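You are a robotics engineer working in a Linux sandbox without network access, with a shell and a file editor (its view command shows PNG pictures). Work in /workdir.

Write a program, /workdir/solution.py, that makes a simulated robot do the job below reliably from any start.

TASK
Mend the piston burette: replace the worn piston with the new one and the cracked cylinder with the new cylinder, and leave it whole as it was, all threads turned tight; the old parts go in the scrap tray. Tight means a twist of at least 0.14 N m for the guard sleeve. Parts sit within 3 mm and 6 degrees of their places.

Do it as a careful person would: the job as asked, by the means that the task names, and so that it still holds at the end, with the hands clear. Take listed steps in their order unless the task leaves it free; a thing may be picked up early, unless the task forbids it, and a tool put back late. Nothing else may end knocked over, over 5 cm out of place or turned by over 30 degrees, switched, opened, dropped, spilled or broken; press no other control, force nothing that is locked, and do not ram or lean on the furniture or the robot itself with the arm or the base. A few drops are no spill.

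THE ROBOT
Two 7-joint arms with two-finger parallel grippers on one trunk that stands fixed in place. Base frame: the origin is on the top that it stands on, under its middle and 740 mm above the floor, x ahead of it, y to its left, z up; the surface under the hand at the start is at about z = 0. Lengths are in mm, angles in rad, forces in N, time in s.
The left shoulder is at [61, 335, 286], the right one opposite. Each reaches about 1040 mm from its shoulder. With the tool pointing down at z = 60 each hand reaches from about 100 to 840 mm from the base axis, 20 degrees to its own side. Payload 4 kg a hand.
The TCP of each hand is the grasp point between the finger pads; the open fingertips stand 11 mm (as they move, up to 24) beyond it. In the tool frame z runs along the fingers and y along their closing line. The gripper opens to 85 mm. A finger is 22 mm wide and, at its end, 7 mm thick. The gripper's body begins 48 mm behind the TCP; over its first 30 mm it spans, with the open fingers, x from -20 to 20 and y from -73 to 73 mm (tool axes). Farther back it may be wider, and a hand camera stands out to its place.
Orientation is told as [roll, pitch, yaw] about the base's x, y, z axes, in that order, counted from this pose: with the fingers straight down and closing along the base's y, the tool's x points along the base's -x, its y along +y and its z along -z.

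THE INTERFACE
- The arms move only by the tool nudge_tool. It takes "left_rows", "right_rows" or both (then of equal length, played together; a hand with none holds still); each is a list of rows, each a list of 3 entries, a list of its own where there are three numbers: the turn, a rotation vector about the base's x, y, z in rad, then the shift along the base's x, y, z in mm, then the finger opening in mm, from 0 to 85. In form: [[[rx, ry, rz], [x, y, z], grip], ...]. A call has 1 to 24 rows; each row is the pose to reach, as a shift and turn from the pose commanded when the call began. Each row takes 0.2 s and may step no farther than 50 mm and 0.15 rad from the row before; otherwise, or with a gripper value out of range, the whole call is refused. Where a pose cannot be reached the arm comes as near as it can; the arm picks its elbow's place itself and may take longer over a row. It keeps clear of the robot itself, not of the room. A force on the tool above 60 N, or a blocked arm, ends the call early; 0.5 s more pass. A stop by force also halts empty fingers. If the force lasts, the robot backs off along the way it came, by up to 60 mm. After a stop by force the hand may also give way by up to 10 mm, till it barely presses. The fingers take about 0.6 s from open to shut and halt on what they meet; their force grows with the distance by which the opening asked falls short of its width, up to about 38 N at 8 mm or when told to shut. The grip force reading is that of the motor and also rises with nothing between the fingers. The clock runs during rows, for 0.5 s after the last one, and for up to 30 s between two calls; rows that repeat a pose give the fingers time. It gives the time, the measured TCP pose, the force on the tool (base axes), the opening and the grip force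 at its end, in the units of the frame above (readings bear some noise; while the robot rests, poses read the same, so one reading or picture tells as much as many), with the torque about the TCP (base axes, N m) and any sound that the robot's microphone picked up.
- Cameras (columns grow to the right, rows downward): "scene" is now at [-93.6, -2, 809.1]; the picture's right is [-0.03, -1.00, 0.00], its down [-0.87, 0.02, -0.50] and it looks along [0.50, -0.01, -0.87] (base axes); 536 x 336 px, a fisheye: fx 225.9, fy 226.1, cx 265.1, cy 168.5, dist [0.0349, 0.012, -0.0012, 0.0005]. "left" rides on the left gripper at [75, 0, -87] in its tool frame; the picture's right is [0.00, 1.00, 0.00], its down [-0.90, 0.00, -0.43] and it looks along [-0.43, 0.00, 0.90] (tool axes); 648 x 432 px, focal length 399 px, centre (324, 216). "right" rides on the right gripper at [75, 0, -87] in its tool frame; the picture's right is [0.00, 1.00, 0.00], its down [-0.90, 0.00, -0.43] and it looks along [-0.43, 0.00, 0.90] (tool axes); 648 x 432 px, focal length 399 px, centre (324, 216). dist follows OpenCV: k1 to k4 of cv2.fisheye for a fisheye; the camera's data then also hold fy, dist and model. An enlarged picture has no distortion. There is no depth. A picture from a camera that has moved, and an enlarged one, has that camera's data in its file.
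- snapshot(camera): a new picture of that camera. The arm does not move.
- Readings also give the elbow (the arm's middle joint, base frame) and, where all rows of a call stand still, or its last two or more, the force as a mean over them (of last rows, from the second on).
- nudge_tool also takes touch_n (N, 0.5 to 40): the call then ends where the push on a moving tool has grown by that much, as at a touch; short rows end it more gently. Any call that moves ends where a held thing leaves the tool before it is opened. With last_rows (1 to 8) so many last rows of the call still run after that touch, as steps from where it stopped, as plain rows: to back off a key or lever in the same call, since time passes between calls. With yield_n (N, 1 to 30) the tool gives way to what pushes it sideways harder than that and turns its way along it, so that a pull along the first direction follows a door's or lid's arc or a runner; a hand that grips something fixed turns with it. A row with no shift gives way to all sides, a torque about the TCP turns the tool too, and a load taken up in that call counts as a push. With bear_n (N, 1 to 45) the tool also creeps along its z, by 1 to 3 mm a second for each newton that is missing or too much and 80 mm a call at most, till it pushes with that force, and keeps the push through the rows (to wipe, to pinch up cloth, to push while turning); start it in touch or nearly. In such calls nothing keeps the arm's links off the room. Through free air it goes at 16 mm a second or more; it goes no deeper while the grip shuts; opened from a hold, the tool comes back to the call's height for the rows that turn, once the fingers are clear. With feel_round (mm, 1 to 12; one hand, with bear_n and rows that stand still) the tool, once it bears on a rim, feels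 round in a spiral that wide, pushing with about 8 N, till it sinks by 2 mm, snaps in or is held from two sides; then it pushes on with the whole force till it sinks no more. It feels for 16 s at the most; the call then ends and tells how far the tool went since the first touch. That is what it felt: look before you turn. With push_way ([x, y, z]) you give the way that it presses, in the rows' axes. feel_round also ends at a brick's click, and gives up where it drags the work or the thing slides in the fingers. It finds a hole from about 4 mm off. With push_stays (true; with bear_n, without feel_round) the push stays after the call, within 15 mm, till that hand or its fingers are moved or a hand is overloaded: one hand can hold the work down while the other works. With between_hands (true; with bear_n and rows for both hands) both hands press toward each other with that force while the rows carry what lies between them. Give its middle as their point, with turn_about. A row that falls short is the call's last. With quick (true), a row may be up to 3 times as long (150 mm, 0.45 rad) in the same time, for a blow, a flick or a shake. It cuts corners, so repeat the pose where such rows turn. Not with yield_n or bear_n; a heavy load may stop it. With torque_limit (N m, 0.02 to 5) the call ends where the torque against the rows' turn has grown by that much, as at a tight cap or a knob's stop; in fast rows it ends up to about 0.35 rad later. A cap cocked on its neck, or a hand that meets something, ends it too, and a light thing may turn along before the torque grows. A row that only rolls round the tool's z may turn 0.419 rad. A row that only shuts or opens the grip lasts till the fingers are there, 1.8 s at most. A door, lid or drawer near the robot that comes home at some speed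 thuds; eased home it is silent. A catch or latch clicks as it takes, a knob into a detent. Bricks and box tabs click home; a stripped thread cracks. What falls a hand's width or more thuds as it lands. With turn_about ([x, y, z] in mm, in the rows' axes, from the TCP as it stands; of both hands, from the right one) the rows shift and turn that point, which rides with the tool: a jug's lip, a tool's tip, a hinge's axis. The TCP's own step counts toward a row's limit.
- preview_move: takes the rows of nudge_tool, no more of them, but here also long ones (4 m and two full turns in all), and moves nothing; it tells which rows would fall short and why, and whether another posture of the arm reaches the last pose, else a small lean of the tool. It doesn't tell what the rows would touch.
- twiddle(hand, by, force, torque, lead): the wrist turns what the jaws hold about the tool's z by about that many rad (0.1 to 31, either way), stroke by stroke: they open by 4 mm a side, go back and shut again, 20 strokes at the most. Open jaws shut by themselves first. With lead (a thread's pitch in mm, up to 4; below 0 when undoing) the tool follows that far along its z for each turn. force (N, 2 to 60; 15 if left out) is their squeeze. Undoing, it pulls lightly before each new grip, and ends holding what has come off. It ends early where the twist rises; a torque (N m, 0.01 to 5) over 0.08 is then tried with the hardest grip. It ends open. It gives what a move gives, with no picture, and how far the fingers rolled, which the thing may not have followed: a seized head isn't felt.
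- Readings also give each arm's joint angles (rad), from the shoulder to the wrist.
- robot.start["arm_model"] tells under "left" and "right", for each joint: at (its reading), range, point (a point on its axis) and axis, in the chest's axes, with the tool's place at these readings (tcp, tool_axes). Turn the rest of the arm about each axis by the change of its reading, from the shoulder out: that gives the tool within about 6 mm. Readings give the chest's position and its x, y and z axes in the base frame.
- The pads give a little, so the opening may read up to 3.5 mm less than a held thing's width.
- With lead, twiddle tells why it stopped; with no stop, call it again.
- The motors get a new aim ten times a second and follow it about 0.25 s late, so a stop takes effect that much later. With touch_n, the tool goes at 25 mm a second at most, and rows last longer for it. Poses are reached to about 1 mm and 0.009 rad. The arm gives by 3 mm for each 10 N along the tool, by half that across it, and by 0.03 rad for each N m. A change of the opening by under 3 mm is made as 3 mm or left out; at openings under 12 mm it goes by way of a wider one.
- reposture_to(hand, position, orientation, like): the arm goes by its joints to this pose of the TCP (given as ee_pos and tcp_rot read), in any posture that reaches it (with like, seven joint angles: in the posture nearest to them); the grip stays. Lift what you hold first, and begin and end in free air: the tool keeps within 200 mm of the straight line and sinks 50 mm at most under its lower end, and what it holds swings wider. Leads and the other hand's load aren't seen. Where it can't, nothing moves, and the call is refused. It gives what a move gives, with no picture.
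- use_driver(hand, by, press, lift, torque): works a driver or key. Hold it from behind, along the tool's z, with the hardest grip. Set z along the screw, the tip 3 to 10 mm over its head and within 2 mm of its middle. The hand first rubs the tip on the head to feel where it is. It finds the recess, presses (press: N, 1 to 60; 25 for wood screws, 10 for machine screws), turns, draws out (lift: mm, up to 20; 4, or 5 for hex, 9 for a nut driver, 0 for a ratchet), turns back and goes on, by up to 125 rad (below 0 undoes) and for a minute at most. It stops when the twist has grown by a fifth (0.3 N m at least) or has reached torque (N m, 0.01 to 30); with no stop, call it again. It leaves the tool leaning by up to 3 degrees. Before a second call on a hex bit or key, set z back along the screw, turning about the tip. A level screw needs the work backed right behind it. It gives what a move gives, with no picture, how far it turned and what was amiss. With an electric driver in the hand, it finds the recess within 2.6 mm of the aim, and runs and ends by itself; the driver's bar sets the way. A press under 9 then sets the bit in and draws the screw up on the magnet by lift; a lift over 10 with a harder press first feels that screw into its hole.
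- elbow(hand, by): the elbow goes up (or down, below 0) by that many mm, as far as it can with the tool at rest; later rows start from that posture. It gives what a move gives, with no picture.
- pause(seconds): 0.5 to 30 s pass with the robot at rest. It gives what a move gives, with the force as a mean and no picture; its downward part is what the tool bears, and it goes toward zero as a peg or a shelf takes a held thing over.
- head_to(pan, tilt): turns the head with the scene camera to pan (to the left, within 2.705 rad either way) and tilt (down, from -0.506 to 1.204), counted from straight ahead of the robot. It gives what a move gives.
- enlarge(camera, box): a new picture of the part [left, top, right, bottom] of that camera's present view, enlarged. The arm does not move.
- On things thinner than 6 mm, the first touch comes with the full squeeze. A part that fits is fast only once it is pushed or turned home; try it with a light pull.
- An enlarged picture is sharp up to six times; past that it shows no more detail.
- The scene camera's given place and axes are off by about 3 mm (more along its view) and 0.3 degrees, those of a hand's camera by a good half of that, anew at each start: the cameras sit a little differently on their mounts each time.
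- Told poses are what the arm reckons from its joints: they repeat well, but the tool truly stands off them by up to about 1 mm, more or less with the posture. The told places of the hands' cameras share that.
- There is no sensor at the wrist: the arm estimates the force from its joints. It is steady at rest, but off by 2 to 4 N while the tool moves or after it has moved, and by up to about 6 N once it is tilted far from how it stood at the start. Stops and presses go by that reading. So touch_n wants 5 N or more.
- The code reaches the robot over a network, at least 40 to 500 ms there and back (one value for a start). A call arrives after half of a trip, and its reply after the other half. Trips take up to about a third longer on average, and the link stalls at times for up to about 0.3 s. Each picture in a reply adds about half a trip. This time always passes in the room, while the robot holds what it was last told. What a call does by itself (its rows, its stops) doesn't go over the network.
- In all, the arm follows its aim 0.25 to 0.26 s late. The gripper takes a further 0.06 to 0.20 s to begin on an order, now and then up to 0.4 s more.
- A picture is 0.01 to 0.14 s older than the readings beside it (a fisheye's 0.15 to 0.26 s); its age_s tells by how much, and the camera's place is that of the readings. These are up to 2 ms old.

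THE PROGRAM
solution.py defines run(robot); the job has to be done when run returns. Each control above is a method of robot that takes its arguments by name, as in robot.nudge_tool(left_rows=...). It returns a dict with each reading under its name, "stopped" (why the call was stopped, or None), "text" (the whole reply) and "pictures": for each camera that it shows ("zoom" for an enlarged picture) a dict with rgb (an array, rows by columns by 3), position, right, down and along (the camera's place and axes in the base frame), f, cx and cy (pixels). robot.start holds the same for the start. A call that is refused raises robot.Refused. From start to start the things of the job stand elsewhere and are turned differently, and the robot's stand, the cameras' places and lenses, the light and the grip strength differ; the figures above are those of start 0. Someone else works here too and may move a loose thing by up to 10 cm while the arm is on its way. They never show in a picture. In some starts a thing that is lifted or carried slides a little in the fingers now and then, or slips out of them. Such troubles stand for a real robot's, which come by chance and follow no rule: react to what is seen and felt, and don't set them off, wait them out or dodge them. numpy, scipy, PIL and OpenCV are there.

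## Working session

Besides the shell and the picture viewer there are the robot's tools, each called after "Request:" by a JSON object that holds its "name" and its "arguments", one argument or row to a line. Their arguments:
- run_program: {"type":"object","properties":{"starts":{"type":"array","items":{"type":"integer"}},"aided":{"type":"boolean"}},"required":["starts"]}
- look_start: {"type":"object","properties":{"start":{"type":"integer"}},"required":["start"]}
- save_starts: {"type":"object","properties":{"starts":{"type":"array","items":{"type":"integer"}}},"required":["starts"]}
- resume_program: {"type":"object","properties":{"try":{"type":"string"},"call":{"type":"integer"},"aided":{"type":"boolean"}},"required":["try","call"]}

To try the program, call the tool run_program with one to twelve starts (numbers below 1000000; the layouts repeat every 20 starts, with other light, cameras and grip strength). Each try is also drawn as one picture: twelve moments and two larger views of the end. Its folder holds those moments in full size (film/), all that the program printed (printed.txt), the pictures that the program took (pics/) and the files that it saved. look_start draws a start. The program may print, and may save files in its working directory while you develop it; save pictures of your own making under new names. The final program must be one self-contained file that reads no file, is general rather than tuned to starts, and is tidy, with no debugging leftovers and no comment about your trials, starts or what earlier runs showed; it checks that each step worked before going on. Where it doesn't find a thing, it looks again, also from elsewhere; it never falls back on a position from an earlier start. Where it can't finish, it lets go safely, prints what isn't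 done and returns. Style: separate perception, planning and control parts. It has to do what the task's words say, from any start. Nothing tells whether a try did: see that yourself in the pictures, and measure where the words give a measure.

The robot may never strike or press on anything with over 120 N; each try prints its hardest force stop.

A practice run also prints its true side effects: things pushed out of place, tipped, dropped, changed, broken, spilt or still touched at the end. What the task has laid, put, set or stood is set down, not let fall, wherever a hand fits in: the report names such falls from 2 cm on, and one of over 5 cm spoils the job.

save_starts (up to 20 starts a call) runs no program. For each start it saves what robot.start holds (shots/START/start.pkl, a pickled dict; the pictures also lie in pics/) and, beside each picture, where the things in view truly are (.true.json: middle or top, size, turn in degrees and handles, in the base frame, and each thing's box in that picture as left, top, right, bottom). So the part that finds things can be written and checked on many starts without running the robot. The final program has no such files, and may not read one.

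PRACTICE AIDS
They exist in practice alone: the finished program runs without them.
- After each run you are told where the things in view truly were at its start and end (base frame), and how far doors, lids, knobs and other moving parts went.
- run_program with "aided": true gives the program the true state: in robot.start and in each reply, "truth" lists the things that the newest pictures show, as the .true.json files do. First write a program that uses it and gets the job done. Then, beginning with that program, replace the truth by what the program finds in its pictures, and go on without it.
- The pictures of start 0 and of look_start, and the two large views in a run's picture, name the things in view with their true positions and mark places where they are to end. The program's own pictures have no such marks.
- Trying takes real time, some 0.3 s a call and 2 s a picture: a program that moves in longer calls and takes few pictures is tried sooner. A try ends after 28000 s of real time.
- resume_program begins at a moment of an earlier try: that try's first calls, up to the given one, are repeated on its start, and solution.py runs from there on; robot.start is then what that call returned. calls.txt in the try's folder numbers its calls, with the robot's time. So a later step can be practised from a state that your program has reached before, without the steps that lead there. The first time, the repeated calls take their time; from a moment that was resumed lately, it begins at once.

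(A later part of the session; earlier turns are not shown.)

```bash
cd /workdir; cat src/b_perception.py
```

```text
# ======================================================================================
# Perception
# ======================================================================================

FAINTEST_EDGE = 1.0


class Picture:
    """A picture without distortion, and the edges in it."""

    def __init__(self, data, offset=0.0):
        self.shades = data["rgb"].astype(np.float32)
        self.position = np.array(data["position"]) + offset
        self.axes = np.stack([data["right"], data["down"], data["along"]], -1)
        self.focal, self.middle = data["f"], np.array([data["cx"], data["cy"]])
        self._edges = {}

    def pixels(self, points):
        local = (points - self.position) @ self.axes
        return local[..., :2] / np.maximum(local[..., 2:], 1.0) * self.focal + self.middle

    def shows(self, points):
        pixels = self.pixels(points)
        return ((pixels > 0) & (pixels < self.shades.shape[1::-1])).all(-1)

    def point(self, pixel, z):
        """The point at that height which shows in a pixel."""
        ray = self.axes @ np.append((pixel - self.middle) / self.focal, 1.0)
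        return self.position + ray * (z - self.position[2]) / ray[2]

    def scale(self, point):
        """Pixels to the mm at a point."""
        return self.focal / length(point - self.position)

    @staticmethod
    def sample(values, pixels):
        return cv2.remap(values, pixels.astype(np.float32), None, cv2.INTER_LINEAR)

    def edges(self, blur):
        """The direction across each edge as a doubled angle, of about unit length where it is clear."""
        blur = round(2 * blur) / 2
        if blur in self._edges:
            return self._edges[blur]
        if blur > 0:
            self._edges[blur] = cv2.GaussianBlur(self.edges(0), (0, 0), blur)
        else:
            smooth = cv2.GaussianBlur(self.shades, (0, 0), 1.0)
            across, down = (cv2.Sobel(smooth, cv2.CV_32F, *order, scale=0.2) for order in ((1, 0), (0, 1)))
            doubled = np.dstack([(across ** 2 - down ** 2).sum(-1), (2 * across * down).sum(-1)])
            strength = length(doubled)
            weight = 0.55 * (strength + FAINTEST_EDGE ** 2 + 2 * np.median(strength)) ** -0.9
            self._edges[blur] = (doubled * weight[..., None]).astype(np.float32)
        return self._edges[blur]

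    def colours(self):
        """For each pixel: how much more red than blue it is, and how much lighter than most."""
        red, green, blue = np.moveaxis(np.log(cv2.GaussianBlur(self.shades, (0, 0), 1.0) + 12), -1, 0)
        return red - blue, green - np.median(green)

    def agreement(self, points, tangents, blur):
        """For bits of lines in space: near 1 where an edge runs along them, about 0 elsewhere."""
        pixels = self.pixels(points)
        across, down = np.moveaxis(unit(self.pixels(points + tangents) - pixels), -1, 0)
        found = self.sample(self.edges(blur), pixels)
        return found[..., 0] * (down ** 2 - across ** 2) - found[..., 1] * 2 * across * down


def climb(score, count, step):
    """The numbers near zero at which a score has its peak."""
    simplex = np.vstack([np.zeros(count), step * np.eye(count)])
    options = {"initial_simplex": simplex, "xatol": step / 20, "fatol": 1.0}
    return minimize(lambda numbers: -score(numbers), simplex[0], method="Nelder-Mead", options=options).x


class Outline:
    """The edges of a round part.

    A ring is a radius, a height, and the side from which all of it shows (1 from the top, -1 from
    the foot, 0 from neither). A wall is a radius and two heights. A disc hides what is behind it.
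    """

    def __init__(self, rings, walls, discs=()):
        turns = (np.arange(28) + 0.5) * np.pi / 14
        bits = [(radius, height, turn, side, 0) for radius, height, side in rings for turn in turns]
        bits += [(radius, height, 0, 0, flank) for radius, low, high in walls for flank in (-1, 1)
                 for height in np.arange(low + 1.5, high, 3.0)]
        self.bits, self.discs = np.array(bits).T, discs
        self.rim = np.array(rings + walls)[:, :2]
        self.groups = (self.bits[4][:, None] == [-1, 0, 1]).astype(float)

    def foot_clearance(self, axis):
        """Height of the foot above the ground that the part rests on."""
        return np.max(self.rim[:, 0] * length(axis[:2]) - self.rim[:, 1] * axis[2])

    def trace(self, poses, eye):
        """Points and tangents of the edges for each pose, and which of them the eye can see."""
        radius, height, turn, side, flank = self.bits
        foot, axis = np.broadcast_arrays(np.atleast_2d(poses.foot), poses.axis)
        above = ((eye - foot) * axis).sum(-1, keepdims=True)
        toward = eye - foot - above * axis
        away = length(toward)[:, None]
        frame = np.stack([toward / away, np.cross(axis, toward / away), axis], 1)
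        turn = turn + flank * np.arccos(np.minimum(radius / away, 1))
        cos, sin, height = np.cos(turn), np.sin(turn), np.broadcast_to(height, turn.shape)
        points = foot[:, None] + np.stack([radius * cos, radius * sin, height], -1) @ frame
        tangents = np.where(flank[:, None] != 0, UP, np.stack([-sin, cos, 0 * cos], -1)) @ frame
        seen = (away * cos > radius - 0.01) | (side * (above - height) > 0)
        for disc_radius, disc_height in self.discs:
            share = (disc_height - height) / (above - height)
            passing = np.hypot(radius * cos + share * (away - radius * cos), radius * sin * (1 - share))
            seen &= (share <= 0) | (share > 1) | (passing > disc_radius - 0.3)
        return points, tangents, seen

    def scores(self, picture, poses, blur):
        """How well the picture bears out each pose: on the whole, and in the weakest of the rings,
        the one wall and the other wall."""
        points, tangents, seen = self.trace(poses, picture.position)
        found = picture.agreement(points, tangents, blur) * seen
        whole = found.sum(-1) / np.maximum(seen.sum(-1), 1)
        return whole, ((found @ self.groups + whole[:, None]) / (seen @ self.groups + 1)).min(-1)


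PISTON_OUTLINE = Outline(
    rings=[(9.9, 0.5, -1), (9.9, 16.5, 0), (9.9, 17.6, 0), (9.9, 20.5, 0), (9.9, 21.6, 0),
           (9.9, 24.4, 1), (8.45, 25.8, 1)],
    walls=[(9.9, 0, 24.5)])
CYLINDER_OUTLINE = Outline(
    rings=[(13, 0.7, -1), (10.2, 0.7, -1), (13, 69.3, 1), (10.2, 69.3, 1)]
    + [(13.05, height, 0) for height in (15, 25, 35, 45, 55)],
    walls=[(12.95, 0, 70)])
OUTLINES = {
    OLD_PISTON: PISTON_OUTLINE, NEW_PISTON: PISTON_OUTLINE,
    OLD_CYLINDER: CYLINDER_OUTLINE, NEW_CYLINDER: CYLINDER_OUTLINE,
    HEAD: Outline(
        rings=[(10, 0.7, -1), (13.8, 8.4, -1), (13.6, 19.7, 1), (4.95, 20.2, 0), (4.95, 34.3, 1), (3.45, 35.8, 1)],
        walls=[(10, 0, 8), (13.85, 8, 20), (4.95, 20, 35)], discs=[(13.8, 8.4), (13.6, 19.7)]),
    SLEEVE: Outline(
        rings=[(25.55, 1.4, -1), (20.8, 0, -1), (25.05, 14.7, 0), (23.75, 15.2, 0), (25.35, 80.6, 0),
               (24.85, 89, 1), (6.45, 89, 1)],
        walls=[(25.55, 0, 14), (23.45, 14, 80), (25.55, 80, 89)], discs=[(25.35, 80.6)]),
}


class Panel:
    """A flat rectangle that belongs to a square thing, given by its middle and half of two sides."""

    def __init__(self, middle, along, across):
        half = np.array([along, across], float)
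        corners = middle + np.array([[1, 1], [-1, 1], [-1, -1], [1, -1]]) @ half
        sides = np.roll(corners, -1, axis=0) - corners
        self.middle, self.size = middle, length(half[0])
        self.border = (corners + np.linspace(0.05, 0.95, 20)[:, None, None] * sides).reshape(-1, 3)
        self.tangents = np.tile(unit(sides), (20, 1))
        shares = grid(*2 * [[-1.2, -1.1, -0.9, -0.75, -0.3, 0.3, 0.75, 0.9, 1.1, 1.2]])
        self.area, inside = middle + shares @ half, np.abs(shares).max(-1) < 1
        self.contrast = unit(inside - inside.mean())

    def scores(self, picture, values, places, blur):
        """For rows of x, y and turn along the rim: how well edges follow the border, and values fill it."""
        turns = Rotation.from_rotvec(np.outer(-places[:, 2] / self.size, UP)).as_matrix()
        centres = places[:, None] * [1, 1, 0]
        found = picture.sample(values, picture.pixels(centres + self.area @ turns))
        edges = picture.agreement(centres + self.border @ turns, self.tangents @ turns, blur)
        return (edges.mean(-1) + unit(found - found.mean(-1, keepdims=True)) @ self.contrast) / 2

    def locate(self, picture, values, guesses, reach):
        """The best place within reach of one of the guesses, after its score."""
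        def score(place, blur):
            return self.scores(picture, values, place[None], blur)[0]

        step, fits = reach / 6, []
        headings = np.arange(0, 2 * np.pi * self.size, max(step, 4))
        for x, y, _ in guesses:
            places = grid(x + around(reach, step), y + around(reach, step), headings)
            rough = np.concatenate([self.scores(picture, values, batch, step / 4)
                                    for batch in np.array_split(places, 20)])
            for place in places[np.argsort(-rough)[:6]]:
                for blur in (step / 5, 0.5):
                    place = place + climb(lambda change: score(place + change, blur), 3, step / 2 + 1)
                fits.append((score(place, 0.5), Place(at_height(place, 0), wrap(place[2] / self.size))))
        return max(fits, key=lambda fit: fit[0])


BASE_TOP = Panel(BASE_SIZE[2] * UP, *np.diag(BASE_SIZE / 2)[:2])
TRAY_RIM = Panel(TRAY_SIZE[2] * UP, *np.diag(TRAY_SIZE / 2)[:2])
LEAFLET_RISE = np.array([0, LEAFLET_LEAN, 1]) * LEAFLET_SIZE[2] / 2
LEAFLET_FACE = Panel(LEAFLET_RISE - [0, LEAFLET_SIZE[1] / 2, 0], [LEAFLET_SIZE[0] / 2, 0, 0], LEAFLET_RISE)


def blobs(values, size, count):
    """The pixels at which patches of about that size stand out most."""
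    values = cv2.GaussianBlur(values, (0, 0), size) - cv2.GaussianBlur(values, (0, 0), 2 * size)
    rows, columns = np.nonzero(values == ndimage.maximum_filter(values, 4 * size))
    return np.c_[columns, rows][np.argsort(-values[rows, columns])[:count]]


def find_furniture(picture):
    """The burette, the scrap tray and the leaflet in a view of the whole bench, each after its score."""
    def guesses(values, size, count, z):
        return [picture.point(pixel, z) for pixel in blobs(values, size, count)]

    red, light, blue = (np.ascontiguousarray(channel) for channel in np.moveaxis(picture.shades, -1, 0))
    redness, blueness = red - np.maximum(light, blue), blue - np.maximum(light, red)
    paper = ndimage.grey_closing(light, 7)
    ink = cv2.GaussianBlur((paper - light) * (paper > np.median(light)), (0, 0), 3).clip(4, 10)
    return (BASE_TOP.locate(picture, light, guesses(blueness, 2, 6, HEAD.seat + HEAD.height), 9),
            TRAY_RIM.locate(picture, redness, guesses(redness, 12, 1, TRAY_SIZE[2]), 20),
            LEAFLET_FACE.locate(picture, paper + 10 * ink, guesses(ink, 40, 2, LEAFLET_RISE[2]), 72))


def varied(part, pose, change):
    """Poses that differ by a shift of the part's middle and a change of its axis, six numbers in all."""
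    axis = unit(pose.axis + change[..., 3:])
    return Pose(part.middle(pose) + change[..., :3] - part.height / 2 * axis, axis)


def stacked(poses):
    return Pose(np.vstack([pose.foot for pose in poses]), np.vstack([pose.axis for pose in poses]))


def likeness(picture, part):
    """For each pixel: how well its colour suits the part. The part averages 1 or more."""
    warmth, lightness = picture.colours()
    if part == HEAD:
        return 2.5 * (warmth < -0.4)
    if part == SLEEVE:
        return 2.5 * ((warmth > 0.3) | (lightness < -0.1))
    if part == NEW_PISTON:
        return 4.0 * (np.abs(warmth) < 0.4) * (lightness > 0.08)
    if part == NEW_CYLINDER:
        return 1.1 * (np.abs(warmth) < 0.4) * (lightness > -0.75)
    return 4.0 * (warmth > 0.4)


class Finder:
    """Finds one part in one picture, from rough to fine. Its axis may swing about the hinge."""

    def __init__(self, picture, part, hinge=UP):
        self.picture, self.part, self.hinge = picture, part, hinge
        self.outline, self.likeness, self.gripped = OUTLINES[part], None, None

    def _edge_scores(self, poses, blur):
        scale = self.picture.scale(np.atleast_2d(self.part.middle(poses)).mean(0))
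        whole, weakest = self.outline.scores(self.picture, poses, blur * scale)
        if self.gripped is not None:
            sideways = length((self.part.middle(poses) - self.part.middle(self.gripped))[..., :2])
            whole -= np.minimum(sideways / 9, 0.5) ** 2 + (length(poses.axis - self.gripped.axis) / 0.3) ** 2
        return whole, weakest

    def _scores(self, poses, blur):
        """A loose part also has to show all of its outline, and its colour."""
        whole, weakest = self._edge_scores(poses, blur)
        if self.likeness is None:
            return whole
        points = poses.at(np.linspace(0.15, 1, 5) * self.part.height).reshape(5, -1, 3)
        colour = self.picture.sample(self.likeness, self.picture.pixels(points)).mean(0)
        return (whole + weakest) / 2 * np.minimum(colour, 1)

    def _ways(self, pose):
        """Changes of pose that each move the outline about a mm; the first goes along the line of sight."""
        ray = unit(self.part.middle(pose) - self.picture.position)
        sideways = unit(np.cross(ray, self.picture.axes[:, 1]))
        ways = [np.r_[shift, 0, 0, 0] for shift in (3 * ray, sideways, np.cross(ray, sideways))]
        swing = np.cross(self.hinge, pose.axis)
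        return np.array(ways + [np.r_[0, 0, 0, 3 * swing / self.part.height]] * int(length(swing) > 0.3))

    def _likeliest(self, poses, blur, count):
        """Those of many poses that the picture bears out best, no two of them alike."""
        batches = np.array_split(np.arange(len(poses.foot)), len(poses.foot) // 1000 + 1)
        scores = np.concatenate([self._scores(poses[batch], blur) for batch in batches])
        for _ in range(min(count, len(scores))):
            best = scores.argmax()
            yield poses[best]
            scores[(length(poses.foot - poses.foot[best]) < 3) & (poses.axis @ poses.axis[best] > 0.98)] = -1

    def _neighbours(self, pose):
        ways = self._ways(pose)[1:]
        steps = [around(2, 1), around(2, 1), around(3, 1.5)][:len(ways)]
        return varied(self.part, pose, grid(*steps) @ ways)

    def _sharpened(self, pose):
        def score(numbers, blur):
            return self._edge_scores(varied(self.part, pose, numbers @ ways), blur)[0][0] - (numbers[0] / 25) ** 2

        ways = self._ways(pose)
        numbers = np.zeros(len(ways))
        for blur, step in ((0.4, 0.6), (0.12, 0.25)):
            numbers = numbers + climb(lambda change: score(numbers + change, blur), len(ways), step)
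        pose = varied(self.part, pose, numbers @ ways)
        return self._scores(pose, 0.12)[0] - (numbers[0] / 25) ** 2, pose

    def _find(self, poses):
        """The best pose near any of these, which may be 4 mm apart, after its score."""
        near = stacked([self._neighbours(pose) for pose in self._likeliest(poses, 1.4, 40)])
        return max(map(self._sharpened, self._likeliest(near, 0.4, 4)), key=lambda fit: fit[0])

    def _open_places(self, scene, centre, reach):
        """Places near the centre where the part has room and would be in sight, and where edges show."""
        places = at_height(centre, 0) + grid(around(reach, 4), around(reach, 4), [0])
        places[:, 2] = scene.ground(places)
        middles = places + self.part.radius * UP
        busy = length(self.picture.edges(0)) * self.likeness
        busy = cv2.GaussianBlur(busy, (0, 0), self.part.radius * self.picture.scale(centre))
        busy = self.picture.sample(busy, self.picture.pixels(middles)[:, None])[:, 0]
        scene = replace(scene, posts=[(start, end, radius - 12) for start, end, radius in scene.posts])
        free = self.picture.shows(middles) & (scene.distance(middles) > self.part.radius - 5)
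        free[free] = scene.sightline(places[free] + self.part.height * UP, self.picture.position) > -4
        order = np.argsort(-busy)
        return places[order[free[order]][:1500]]

    def on_ground(self, scene, centre, reach, axes):
        """Finds the part resting within reach of a place, its axis about like one of these."""
        blur = self.part.radius * self.picture.scale(centre) / 3
        self.likeness = cv2.GaussianBlur(likeness(self.picture, self.part).astype(np.float32), (0, 0), blur)
        places = self._open_places(scene, centre, reach)
        if len(places) == 0:
            return 0.0, None
        poses = []
        for axis in axes:
            shift = at_height(-self.part.height / 2 * axis, self.outline.foot_clearance(axis))
            poses.append(Pose(places + shift, np.tile(axis, (len(places), 1))))
        score, pose = self._find(stacked(poses))
        ray = self.part.middle(pose) - self.picture.position
        rise = scene.ground(self.part.middle(pose)) + self.outline.foot_clearance(pose.axis) - pose.foot[2]
        return score, Pose(pose.foot + ray * rise / ray[2], pose.axis)

    def near(self, guess, shifts):
        """Finds the part with its axis about as guessed, and its foot shifted by about one of these."""
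        return self._find(Pose(guess.foot + shifts, np.tile(guess.axis, (len(shifts), 1))))

    def in_hand(self, guess, gripped):
        """Finds the part near a guess. It slides down more readily than it leaves the line on which it was gripped."""
        self.gripped = gripped
        return self.near(guess, grid(around(6, 2), around(9, 3)) @ [np.cross(self.hinge, UP), UP])

    def on_burette(self, scene):
        """Finds the part on the axis of the burette, at whatever height it is."""
        seat = scene.seat(self.part)
        score, pose = self.near(seat, np.outer(np.arange(0, min(self.part.mouths[-1] - self.part.seat, 40) + 4, 3), UP))
        ray = self.part.middle(pose) - self.picture.position
        share = (seat.foot - pose.foot)[:2] @ ray[:2] / (ray[:2] @ ray[:2] + 0.1 * ray[2] ** 2)
        return score, Pose(pose.foot + share * ray)


def attitudes(part):
    """The axes with which a part can come to rest."""
    ring = level(np.arange(24) * np.pi / 12)
    if part == HEAD:
        return np.vstack([UP, ring, unit(ring - 0.6 * UP)])
    return np.vstack([UP, ring[:12]] if part in CYLINDERS else [UP, -UP, ring])


class Lens:
    """Where a camera sits on what carries it, and in which pixels things show before enlarging."""

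    def __init__(self, data, position, axes):
        self.mount = (data["position"] - position) @ axes
        self.axes = axes.T @ np.stack([data["right"], data["down"], data["along"]], -1)
        self.focal, self.middle = data["f"], np.array([data["cx"], data["cy"]])
        self.size, self.fisheye = np.array(data["rgb"].shape[1::-1]), data.get("model") == "fisheye"

    def box(self, points, margin, aspect):
        """The part of the view that shows these points of the carrier's frame, and a margin round them."""
        local = (points - self.mount) @ self.axes
        angle = np.arctan2(length(local[:, :2]), local[:, 2])[:, None]
        pixels = self.middle + self.focal * unit(local[:, :2]) * (angle if self.fisheye else np.tan(angle))
        spread = self.focal * margin / (length(local) if self.fisheye else local[:, 2])[:, None]
        low, high = (pixels - spread).min(0), (pixels + spread).max(0)
        half = np.clip(((high - low) / [2 * aspect, 2]).max(), 40, self.size[1] / 2) * np.array([aspect, 1])
        centre = np.clip((low + high) / 2, half, self.size - half)
        return np.r_[centre - half, centre + half].round().astype(int).tolist()


class Eyes:
    """Takes pictures and tells what they show."""
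    HEAD_TILT = 1.15
    OVERVIEW = (-140, -148, 140, 132)
    FURNITURE_SEEN = 0.65
    SEEN, FOUND = 0.27, 0.42
    TILE = 140.0

    def __init__(self, robot, hands):
        self.robot, self.head, self.head_offset = robot, None, np.zeros(3)
        self.lenses = {hand: Lens(robot.start["pictures"][hand.side], hand.position, hand.axes) for hand in hands}

    def _enlarged(self, camera, box):
        return self.robot.enlarge(camera=camera, box=box)["pictures"]["zoom"]

    def _turn_head(self, pan):
        self.robot.head_to(pan=pan, tilt=self.HEAD_TILT)
        self.head = Lens(self.robot.snapshot(camera="scene")["pictures"]["scene"], np.zeros(3), np.eye(3))

    def _from_hand(self, hand, part, pose, reach):
        lens = self.lenses[hand]
        box = lens.box(pose.seen_from(hand).at(np.array([0, part.height])), part.radius + reach, 1.5)
        return Picture({**self._enlarged(hand.side, box), "position": hand.position + hand.axes @ lens.mount})

    def furniture(self):
        """The places of the burette, the scrap tray and the leaflet."""
        best = 3 * [(0.0, None)]
        for pan in (0.0, 0.5, -0.5):
            self._turn_head(pan)
            box = (np.tile(self.head.middle, 2) + self.OVERVIEW).round().astype(int).tolist()
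            found = find_furniture(Picture(self._enlarged("scene", box)))
            best = [max(fits, key=lambda fit: fit[0]) for fits in zip(best, found)]
            if min(score for score, _ in best) > self.FURNITURE_SEEN:
                break
        if min(score for score, _ in best[:2]) < self.FURNITURE_SEEN - 0.15:
            raise Failure("the burette and the scrap tray cannot both be seen")
        if pan != 0:
            self._turn_head(0.0)
        return [place for _, place in best]

    def glimpse(self, part, place, axes, scene):
        """The best match for a part that the head camera sees round a place, after its score."""
        box = self.head.box(place + np.outer([0, part.height], UP), self.TILE + 35, 1.0)
        picture = Picture(self._enlarged("scene", box), self.head_offset)
        return Finder(picture, part).on_ground(scene, place, self.TILE + 10, axes)

    def sight(self, hand, part, guess, scene, axes=None):
        """The pose of a part that rests close to the guess, or None."""
        finder = Finder(self._from_hand(hand, part, guess, 12), part)
        if scene.on_burette(guess):
            score, pose = finder.on_burette(scene)
        else:
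            score, pose = finder.on_ground(scene, part.middle(guess), 12, [guess.axis] if axes is None else axes)
        return pose if score > self.SEEN else None

    def spot(self, hand, part, place, axes, scene):
        """The pose of a loose part anywhere round a place, or None."""
        finder = Finder(self._from_hand(hand, part, Pose(place), 110), part)
        score, pose = finder.on_ground(scene, place, 120, axes)
        if score < self.SEEN:
            return None
        finder = Finder(self._from_hand(hand, part, pose, 12), part)
        score, pose = finder.on_ground(scene, part.middle(pose), 16, axes)
        return pose if score > self.FOUND else None

    def grip(self, hand):
        """The pose of the held part in the tool frame, or None."""
        guess = hand.hold.carried_by(hand)
        finder = Finder(self._from_hand(hand, hand.part, guess, 8), hand.part, hinge=hand.axes[:, 1])
        score, pose = finder.in_hand(guess, hand.first_hold.carried_by(hand))
        return pose.seen_from(hand) if score > self.SEEN else None

    def sleeve_view(self, hand, guess):
        """Where the foot of the sleeve seems to be, from where that is seen, and the tool's axes; or None."""
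        picture = self._from_hand(hand, SLEEVE, guess, 20)
        score, pose = Finder(picture, SLEEVE).near(guess, grid(around(24, 4), around(24, 4), [0]))
        return (pose.foot, picture.position, hand.axes) if score > self.FOUND else None

    def calibrate(self, hand, views, seat):
        """From views of the sleeve: corrects the cameras' places, and tells how far the seat is off."""
        rows, misses = [np.eye(3, 5) / 2], [np.zeros(3)]
        for foot, eye, axes in views:
            ray = unit(foot + SLEEVE.height / 2 * UP - eye)
            weight = 4 * np.eye(3) - 3 * np.outer(ray, ray)
            rows.append(weight @ np.hstack([-axes, np.eye(3, 2)]))
            misses.append(weight @ (foot - seat.foot))
        solution = np.linalg.lstsq(np.vstack(rows), np.concatenate(misses), rcond=None)[0]
        self.lenses[hand].mount += solution[:3]
        self.head_offset = at_height(solution[3:], 0)
        return self.head_offset
```

```bash
cd /workdir; cat src/c_planning.py src/d_control.py
```

```text
# ======================================================================================
# Planning
# ======================================================================================

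TRUNK = [((0, 0, 0), (0, 0, 100), 55), ((-120, 0, 0), (-45, 0, 0), 75), ((-100, 0, 100), (55, 0, 100), 32),
         ((30, 0, 110), (-95, 0, 760), 35), ((-95, 0, 810), (-95, 0, 811), 85)]
CAMERA = np.array([75.0, 0.0, -87.0])
BENCH, TRAY, BURETTE = "on the bench", "in the scrap tray", "on the burette"
PINCH_DEPTH = 10.0
CRUISE = 100.0
HOVER = 14.0
GAP = 4.0
YAWS = np.arange(36) * np.pi / 18
TILTS = np.radians([0, -15, 15, -30, 30, -42, 45, 60, 70])
LYING = (np.pi / 2, -np.pi / 2)


def hand_spheres(opening):
    """The hand as rows of x, y, z and radius in the tool frame."""
    tip, half = fingertip(opening), opening / 2
    finger = [(x, half + 3.5, tip - back, 4.5) for x in (-7, 0, 7) for back in (4, 14, 26)]
    finger += [(x, half + 11, tip - 28, 9) for x in (-5, 5)]
    finger += [(0, half + 13, tip - 42, 14), (0, half + 13, tip - 58, 18),
               (0, 30 + 0.27 * opening, -62, 21), (0, 28 + 0.15 * opening, -85, 22)]
    body = [(0, 0, -73, 25), (0, 0, -105, 42)] + [(0, 0, -z, 48) for z in (140, 180, 220, 265, 310)]
    camera = [(78, y, -100, 22) for y in (-24, 0, 24)] + [(50, 0, -118, 18)]
    return np.array(finger + [(x, -y, z, r) for x, y, z, r in finger] + body + camera)


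def part_spheres(part, pose):
    """A part as spheres along its axis and points round both of its ends."""
    first = unit(np.cross(pose.axis, [0.0, 1.0, 0.0]))
    turns = np.arange(8)[:, None] * np.pi / 4
    ring = part.radius * (np.cos(turns) * first + np.sin(turns) * np.cross(pose.axis, first))
    rims = np.vstack([pose.foot + ring, pose.at(part.height) + ring])
    core = pose.at(np.linspace(part.radius, part.height - part.radius, 4))
    return np.vstack([np.c_[rims, np.zeros(16)], np.c_[core, np.full(4, part.radius)]])


def eased_steps(distance, angle, pace):
    """Shares of a leg, one for each row, so that it starts and ends slowly."""
    count = int(np.ceil(1.5 * max(distance / pace, angle / 0.135, 0.5)))
    return (1 - np.cos(np.pi * np.arange(1, count + 1) / count)) / 2


def leg(start, end, pace=40.0, about=None):
    """Stances from one to another: on a straight line, or swinging about a vertical axis."""
    turn, lean = end.yaw - start.yaw, end.tilt - start.tilt
    distance = length(end.position - start.position)
    share = eased_steps(distance if about is None else 1.3 * distance, np.hypot(turn, lean), pace)
    position = start.position + np.outer(share, end.position - start.position)
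    if about is not None:
        first, last = (start.position - about)[:2], (end.position - about)[:2]
        heading = bearing(first) + share * wrap(bearing(last) - bearing(first))
        radius = length(first) + share * (length(last) - length(first))
        position[:, :2] = about[:2] + radius[:, None] * level(heading)[:, :2]
    return Stance(position, start.yaw + share * turn, start.tilt + share * lean)


def joined(paths):
    return Stance(*(np.concatenate([getattr(path, name) for path in paths]) for name in ("position", "yaw", "tilt")))


def pinching(part, pose, yaw, tilt, ground):
    """The stance in which the fingers take a part, as low as the ground lets them."""
    point = pose.at(part.height - part.pinch if pose.axis[2] < -0.9 else part.pinch)
    pad = (fingertip(2 * part.radius) - PINCH_DEPTH) * np.cos(tilt) + 11 * abs(np.sin(tilt))
    point[2] = max(point[2], ground + pad + 2.5)
    return Stance(point - PINCH_DEPTH * tool_axes(yaw, tilt)[..., 2], yaw, tilt + 0 * yaw)


def setting(part, hold, place, yaw, lean):
    """The stance in which a held part rests on a place, leaning that far from upright."""
    tilt = wrap(np.arctan2(hold.axis[0], -hold.axis[2]) + lean)
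    return Stance(place + part.depth(lean) * UP - tool_axes(yaw, tilt) @ part.middle(hold), yaw, tilt + 0 * yaw)


class Linkage:
    """An arm as upper arm, forearm and hand, with the elbow held as high as it goes."""
    ELBOW_BEND = (0.45, 2.44)
    WRIST_BEND = (0.3, 1.95)
    WRIST_SWING = 1.5
    ROLL = 2.55
    REST_JOINTS = [0.0, -0.15, 0.0, 1.42, 0.0, 0.97, 0.0]

    def __init__(self, model, chest):
        points = np.array(model["point"])
        self.shoulder = at_height(points[0], points[1][2]) + chest
        self.upper = length(points[3] - points[1])
        self.fore = length(points[5] - points[3])
        self.hand = length(np.array(model["tcp"]) - points[5])
        foot = at_height(self.shoulder, 0)
        self.column = [(foot, self.shoulder - 60 * UP, 47), (foot - [25, 0, 0], foot + [-25, 0, 100], 42),
                       (self.shoulder - 10 * UP, self.shoulder, 62)]
        self.rest = Stance(self.shoulder + [480, 0, 315], np.pi, 0.9)
        self.resting_elbow, wrist, _, _ = self.posture(self.rest.position, self.rest.axes)
        self.resting_links = [(self.shoulder - 20 * UP, self.shoulder + 40 * UP, 75),
                              (self.shoulder, self.resting_elbow, 65),
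                              (self.resting_elbow, wrist, 60), (wrist, self.rest.position, 80)]

    def posture(self, position, axes):
        """Elbow, wrist, roll of the last joint, and how far the other joints are from their ends."""
        along = axes[..., 2]
        wrist = position - self.hand * along
        outward = unit(wrist - self.shoulder)
        upward = unit(UP - outward * outward[..., 2:])
        square = length(wrist - self.shoulder) ** 2 - self.upper ** 2 - self.fore ** 2
        bend = np.arccos(np.clip(square / (2 * self.upper * self.fore), -1, 1))
        rise = np.arctan2(self.fore * np.sin(bend), self.upper + self.fore * np.cos(bend))[..., None]
        elbow = self.shoulder + self.upper * (np.cos(rise) * outward + np.sin(rise) * upward)
        forearm = unit(wrist - elbow)
        hinge = unit(np.cross(forearm, along))
        wrist_bend = np.arccos(np.clip((forearm * along).sum(-1), -1, 1))
        swing = np.arccos(np.clip((hinge * np.cross(upward, outward)).sum(-1), -1, 1))
        neutral = np.cross(along, hinge)
        roll = np.arctan2(-(neutral * axes[..., 1]).sum(-1), (neutral * axes[..., 0]).sum(-1))
        slack = np.min([bend - self.ELBOW_BEND[0], self.ELBOW_BEND[1] - bend,
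                        wrist_bend - self.WRIST_BEND[0], self.WRIST_BEND[1] - wrist_bend,
                        self.WRIST_SWING - swing], axis=0)
        return elbow, wrist, roll, slack


@dataclass(frozen=True)
class Spots:
    """Places where a part may be put, a cost for each, and the leans at which it may rest there."""
    region: str
    places: np.ndarray
    costs: np.ndarray
    leans: tuple = (0.0,)


class Planner:
    """Chooses stances and paths for one arm while the other one rests."""

    def __init__(self, scene, arm, other):
        self.scene, self.arm, self.other = scene, arm, other

    def distance(self, points, skip=()):
        to_arm = np.min([to_segment(points, a, b) - radius for a, b, radius in self.other.resting_links], axis=0)
        return np.minimum(to_arm, self.scene.distance(points, skip))

    def judge(self, stances, spheres, skip=()):
        """For each stance: its clearance (below zero if the arm cannot take it), and a cost."""
        axes = stances.axes
        elbow, wrist, roll, slack = self.arm.posture(stances.position, axes)
        forearm = wrist[:, None] + np.linspace(0.2, 1, 5)[:, None] * (elbow - wrist)[:, None]
        centres = stances.position[:, None] + spheres[:, :3] @ axes.transpose(0, 2, 1)
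        centres, radii = np.hstack([centres, forearm]), np.r_[spheres[:, 3], np.full(5, 48.0)]
        possible = (slack > 0) & (np.abs(roll) < self.arm.ROLL) & ((centres[..., 2] - radii).min(-1) > 1.5)
        gaps = np.full(centres.shape[:2], -1.0)
        gaps[possible] = self.distance(centres[possible], skip) - radii
        cost = np.exp(-gaps.clip(0) / 10).sum(-1) + 0.15 * roll ** 2 + 2 * np.exp(-8 * slack.clip(0))
        return gaps.min(-1), cost

    def ranked(self, stances, opening, rise, skip, target, extra_cost=0.0):
        """Those stances that can be entered from straight above, the best one first.
        It counts for a stance if the camera sees the target from up there."""
        spheres = hand_spheres(opening + 2)
        judged = [self.judge(stances.shifted(share * rise * UP), spheres, skip) for share in (0, 0.5, 1)]
        eyes = stances.position + rise * UP + stances.axes @ CAMERA
        hidden = np.exp(-self.scene.sightline(np.broadcast_to(target, eyes.shape), eyes, skip).clip(-4) / 4)
        cost = judged[0][1] + judged[2][1] + 10 * hidden + extra_cost
        clear = (np.min([gap for gap, _ in judged], axis=0) > GAP) & np.isfinite(cost)
        return [stances[index] for index in np.argsort(cost) if clear[index]]

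    def _excused(self, part, pose):
        """What the fingers may come close to when they are at this part."""
        if not self.scene.on_burette(pose):
            return [part]
        return [part, "boss"] + [other for other, at in self.scene.parts.items() if self.scene.on_burette(at)]

    def rise(self, part, pose):
        """How far above its place the hand hovers, so that both it and the part are free."""
        top = part.height - part.pinch if pose.standing else part.radius
        travel = part.mouths[0] - part.seat if self.scene.on_burette(pose) else 0
        return max(top + 18, travel) + HOVER

    def views(self, place):
        """Stances from which the camera looks at a place and all round it."""
        yaws, tilts = grid(YAWS, TILTS[:7]).T
        target = place + 15 * UP
        stances = Stance(target - 170 * tool_axes(yaws, tilts)[..., 2], yaws, tilts)
        return self.ranked(stances, 85.0, 0.0, (), target, 2 * tilts ** 2)

    def grasps(self, part, pose, yaws, tilt):
        """Those stances with these yaws that can pinch a part."""
        stances = pinching(part, pose, yaws, tilt, self.scene.ground(part.middle(pose)))
        return self.ranked(stances, part.opening, self.rise(part, pose), self._excused(part, pose), part.middle(pose))

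    def settings(self, part, hold, spots):
        """A few ways to put the held part on one of the spots: a stance, a lean, and how high to hover."""
        places, yaws = np.repeat(spots.places, len(YAWS), axis=0), np.tile(YAWS, len(spots.places))
        for lean in spots.leans if len(places) else ():
            stances = setting(part, hold, places, yaws, lean)
            pose, cost = hold.carried_by(stances[0]), np.repeat(spots.costs, len(YAWS))
            middles = places + part.depth(lean) * UP
            if not pose.standing:
                ends = middles + np.multiply.outer([-0.5, 0.5], part.height * level(yaws))
                cost = np.where(self.distance(ends, [part]).min(0) > part.radius + GAP, cost, np.inf)
            rise = self.rise(part, pose)
            for stance in self.ranked(stances, part.opening, rise, self._excused(part, pose), middles, cost)[:12:3]:
                yield stance, lean, rise

    def can_carry(self, part, pose, grasp, spots):
        """Whether the part, taken that way, can be put on one of the spots."""
        others = {other: at for other, at in self.scene.parts.items() if other != part}
        planner = Planner(replace(self.scene, parts=others), self.arm, self.other)
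        start, load = grasp.shifted(self.rise(part, pose) * UP), (part, pose.seen_from(grasp))
        return any(next(planner.routes(start, stance.shifted(rise * UP), 2 * part.radius, load), False)
                   for stance, _, rise in islice(planner.settings(*load, spots), 2))

    def ways_to_take(self, part, pose, spots):
        """Poses of the part, each with some grasps in which it can be taken to the spots."""
        poses = [pose]
        if part in CYLINDERS and not pose.standing:
            poses.append(Pose(pose.at(part.height), -pose.axis))
        for tilt, pose in product(TILTS[:1] if spots.region == BURETTE else TILTS, poses):
            for yaws in [YAWS] if pose.standing else bearing(pose.axis) + np.array([[0], [np.pi]]):
                grasps = self.grasps(part, pose, yaws, tilt)[:9:3]
                if grasps and self.can_carry(part, pose, grasps[0], spots):
                    yield pose, grasps

    def upright_reach(self, places):
        """How far from the ends of its joints the arm is over these places, tool pointing down."""
        return np.min([self.arm.posture(places + z * UP, tool_axes(0.0, 0.0))[3] for z in (30, 200)], axis=0)

    def bench_spots(self, part):
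        """Roomy places near the burette where this arm can take a part upright."""
        offsets = grid(around(260, 20), around(260, 20), [0])
        places = self.scene.burette.centre + offsets
        room = self.distance(places + 20 * UP) - part.radius
        overhead = np.min([self.distance(places + z * UP) for z in (150, 250, 350)], axis=0)
        costs = length(offsets) / 100 + 6 * np.exp(-room / 30) + 6 * np.exp(-(overhead - 50) / 30)
        usable = (room > 20) & (overhead > 70) & (length(offsets) < 265) & (places[:, 0] > 70)
        usable &= (self.scene.ground(places) == 0) & (self.upright_reach(places) > 0.05)
        order = np.argsort(costs)
        order = order[usable[order]][:30:2]
        return Spots(BENCH, places[order], costs[order])

    def tray_spots(self, part):
        """Places in the tray, clear of its walls and of what is in it."""
        places = self.scene.tray.world(grid([-36, -26, 26, 36], [-18, 0, 18], [TRAY_FLOOR]))
        room = self.distance(places + 10 * UP, [part]) - part.radius
        return Spots(TRAY, places[room > 12], 3 * np.exp(-room[room > 12] / 20), (0.0, np.pi) + LYING)

    def stops(self, part, goal):
        """Where to take a part: to its goal, or else to the bench, from where it is easier to take."""
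        pose, bench = self.scene.parts[part], self.bench_spots(part)
        if goal == TRAY:
            yield self.tray_spots(part)
        if goal == BURETTE and pose.lean < 0.3:
            yield Spots(BURETTE, self.scene.seat(part).foot[None], np.zeros(1))
        yield bench
        if pose.lean > 0.3:
            yield replace(bench, leans=LYING)

    def routes(self, start, goal, opening, load=None):
        """Clear paths, the most direct ones first, and at last one by way of the resting stance."""
        spheres = hand_spheres(opening)
        if load is not None:
            spheres = np.vstack([spheres, part_spheres(*load)])
        yield from islice(self._hops(start, goal, spheres), 3)
        for first in islice(self._hops(start, self.arm.rest, spheres), 1):
            for second in islice(self._hops(first[-1], goal, spheres), 2):
                yield joined([first, second])

    def _hops(self, start, goal, spheres):
        """Clear paths that rise, cross over and come down."""
        ends = joined([leg(start, start), leg(goal, goal)])
        needed = np.clip(self.judge(ends, spheres)[0].min() - 1, 0, 12)
        drop = -((spheres[:, :3] @ ends.axes[:, 2].T).T - spheres[:, 3]).min()
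        near = length((goal.position - start.position)[:2]) < 25
        heights = np.array([CRUISE, 160, 220, 300, 360, 0])[[5, 0, 1] if near else slice(None)] + drop
        turns = sorted(wrap(goal.yaw - start.yaw) + 2 * np.pi * np.array([-1, 0, 1]), key=abs)[:2]
        for height, turn, about, timing in product(heights, turns, (None, self.arm.shoulder), (0, -1, 1)):
            end = replace(goal, yaw=start.yaw + turn)
            first, last = (s.shifted(max(height - s.position[2], 0) * UP) for s in (start, end))
            corner = {0: [], -1: [replace(last, position=first.position)], 1: [replace(first, position=last.position)]}
            stops = [start, first] + corner[timing] + [last, end]
            legs = [(a, b) for a, b in zip(stops, stops[1:])
                    if length(b.position - a.position) + abs(b.yaw - a.yaw) + abs(b.tilt - a.tilt) > 0]
            path = joined([leg(a, b, about=about) for a, b in legs] or [leg(start, end)])
            dense = joined([leg(a, b, 15.0, about) for a, b in legs] or [path])
            if self.judge(dense, spheres)[0].min() >= needed:
                yield path

    def sweep(self, stance, opening):
        """The widest range of yaw through which the hand can turn about the burette."""
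        yaws = bearing(stance.position - self.arm.shoulder) + np.pi + around(2.41, 0.1)
        ring = Stance(np.tile(stance.position, (len(yaws), 1)), yaws, np.zeros(len(yaws)))
        gaps, _ = self.judge(ring, hand_spheres(opening), self._excused(SLEEVE, self.scene.seat(SLEEVE)))
        runs, count = ndimage.label(gaps > 2 * GAP)
        if count == 0:
            raise Failure("there is no room to turn the hand about the burette")
        widest = yaws[runs == 1 + np.bincount(runs)[1:].argmax()]
        return widest[0], widest[-1]


# ======================================================================================
# Control
# ======================================================================================

ROWS_PER_CALL = 24
SQUEEZE = 8.0


def batches(count, size):
    return np.array_split(np.arange(count), -(-count // size))


class Body:
    """The robot together with its latest readings."""

    def __init__(self, robot):
        self.robot, self.reading = robot, robot.start

    def do(self, control, **arguments):
        try:
            self.reading = getattr(self.robot, control)(**arguments)
        except self.robot.Refused as refusal:
            raise Setback(f"{control} was refused: {refusal}") from None
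        return self.reading


class Hand:
    """Moves one hand, and knows what it holds."""

    def __init__(self, body, side):
        self.body, self.side = body, side
        self.opening = min(self.width, 85.0)
        self.part = self.hold = self.first_hold = self.dropped_at = None
        self.is_down = False
        self.aim = self.position, self.axes

    def _read(self, name):
        return np.array(self.body.reading[f"{self.side}_{name}"], float)

    @property
    def position(self):
        return self._read("ee_pos")

    @property
    def axes(self):
        return Rotation.from_euler("xyz", self._read("tcp_rot")).as_matrix() @ tool_axes(0.0, 0.0)

    @property
    def width(self):
        return float(self._read("gripper_width"))

    @property
    def twist(self):
        return self._read("moment")[2]

    @property
    def elbow(self):
        return self._read("elbow")

    @property
    def stance(self):
        _, closing, along = self.axes.T
        yaw = bearing(closing) - np.pi / 2
        return Stance(self.position, yaw, np.arctan2(-along @ level(yaw), -along[2]))

    @property
    def load(self):
        return None if self.part is None else (self.part, self.hold)

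    @property
    def bottom(self):
        """Height of the held part's underside."""
        pose = self.hold.carried_by(self)
        return self.part.middle(pose)[2] - self.part.depth(0.0 if pose.standing else pose.lean)

    def _rows(self, path):
        """Rows for a path, with turns that run on smoothly past half a circle."""
        rows, last = [], np.zeros(3)
        position, axes = self.aim
        turns = Rotation.from_matrix(path.axes @ axes.T).as_rotvec()
        for turn, shift in zip(turns, path.position - position):
            last = min((turn, turn - 2 * np.pi * unit(turn)), key=lambda option: length(option - last))
            rows.append([last.tolist(), shift.tolist(), self.opening])
        return rows

    def _send(self, rows, **options):
        """Plays rows and tells whether something stopped them."""
        reply = self.body.do("nudge_tool", **{f"{self.side}_rows": rows}, **options)
        turn, shift, _ = rows[-1]
        self.aim = self.aim[0] + shift, Rotation.from_rotvec(turn).as_matrix() @ self.aim[1]
        if reply["stopped"] is not None or "out of reach" in reply["text"]:
            self.aim = self.position, self.axes
        if self.part is not None and self.width < 2 * self.part.radius - SQUEEZE + 2.5:
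            lost, self.part, self.dropped_at = self.part, None, self.position
            raise Setback(f"the {lost.name} has left the fingers")
        return reply["stopped"] is not None

    def can_follow(self, path):
        picks = np.unique(np.linspace(0, len(path.yaw) - 1, ROWS_PER_CALL).round().astype(int))
        try:
            reply = self.body.robot.preview_move(**{f"{self.side}_rows": self._rows(path[picks])})
        except self.body.robot.Refused:
            return False
        return "fall short" not in reply["text"]

    def follow(self, path, **options):
        for picks in batches(len(path.yaw), ROWS_PER_CALL):
            if self._send(self._rows(path[picks]), **options):
                raise Setback(f"the {self.side} hand was stopped on its way")
            if length(path.position[picks[-1]] - self.position) > 6:
                self.aim = self.position, self.axes
                raise Setback(f"the {self.side} hand fell short")
            self._trim()

    def _trim(self):
        """Draws the remembered aim a little toward the measured pose, so that it cannot drift."""
        position, axes = self.aim
        error = Rotation.from_matrix(self.axes @ axes.T).as_rotvec()
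        self.aim = position + 0.3 * (self.position - position), Rotation.from_rotvec(0.3 * error).as_matrix() @ axes

    def reposture(self, goal, joints):
        """Goes to a stance through free air, in the posture that is nearest to these joint angles."""
        orientation = Rotation.from_matrix(goal.axes @ tool_axes(0.0, 0.0).T).as_euler("xyz")
        self.body.do("reposture_to", hand=self.side, position=goal.position.tolist(),
                     orientation=orientation.tolist(), like=joints)
        self.aim = self.position, self.axes

    def move(self, goal, pace=40.0, within=np.inf, **options):
        """Goes straight to a stance nearby, and corrects itself until it is that close to it."""
        for _ in range(4):
            start = self.stance
            self.follow(leg(start, replace(goal, yaw=start.yaw + wrap(goal.yaw - start.yaw)), pace), **options)
            lean = length(Rotation.from_matrix(goal.axes @ self.axes.T).as_rotvec()[:2])
            if length((goal.position - self.position)[:2]) + 40 * lean < within:
                break

    def lift(self, rise):
        self.move(self.stance.shifted(rise * UP), pace=20)

    def feel(self, rise, step, force):
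        """Goes straight up or down until it meets that force; tells whether it did."""
        count = int(np.ceil(abs(rise) / step))
        for calls in batches(count, ROWS_PER_CALL):
            rows = [[[0, 0, 0], [0, 0, rise * (row + 1) / count], self.opening] for row in range(len(calls))]
            if self._send(rows, touch_n=force):
                return True
        return False

    def press(self, force):
        """Bears down with that force and eases off again, giving way sideways all the while."""
        for bear, rows in ((force, 10), (2, 8)):
            self._send(rows * [[[0, 0, 0], [0, 0, 0], self.opening]], bear_n=bear, yield_n=1)
            self.aim = self.position, self.axes

    def screw(self, angle, **options):
        """Turns about the vertical along the thread; returns how far the hand went."""
        count, went = int(np.ceil(abs(angle) / 0.145)), 0.0
        for calls in batches(count, 20):
            turns = angle * np.arange(1, len(calls) + 1) / count
            before = self.stance.yaw
            rows = [[[0, 0, turn], [0, 0, THREAD_PITCH * turn / (2 * np.pi)], self.opening] for turn in turns]
            stopped = self._send(rows, **options)
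            went += wrap(self.stance.yaw - before)
            if stopped:
                break
        return went

    def set_fingers(self, opening):
        self.opening = float(opening)
        self._send(2 * [[[0, 0, 0], [0, 0, 0], self.opening]])

    def grip(self, part, pose):
        """Shuts the fingers on a part, which that centres between them."""
        self.set_fingers(2 * part.radius - SQUEEZE)
        if abs(self.width - 2 * part.radius + 1) > 4:
            self.set_fingers(part.opening)
            raise Setback(f"the fingers did not shut on the {part.name}")
        self.part = part
        self.note_hold(pose.seen_from(self))
        self.first_hold = self.hold

    def note_hold(self, hold):
        self.hold = Pose(hold.foot * [1, 0, 1], unit(hold.axis * [1, 0, 1]))

    def release(self):
        """Opens the fingers and returns where that leaves the part."""
        if self.position[2] - self.aim[0][2] > 2:
            self._send([[[0, 0, 0], (self.position - self.aim[0]).tolist(), self.opening]])
        part, pose = self.part, self.hold.carried_by(self)
        self.part = None
        self.set_fingers(part.opening)
        return pose
```

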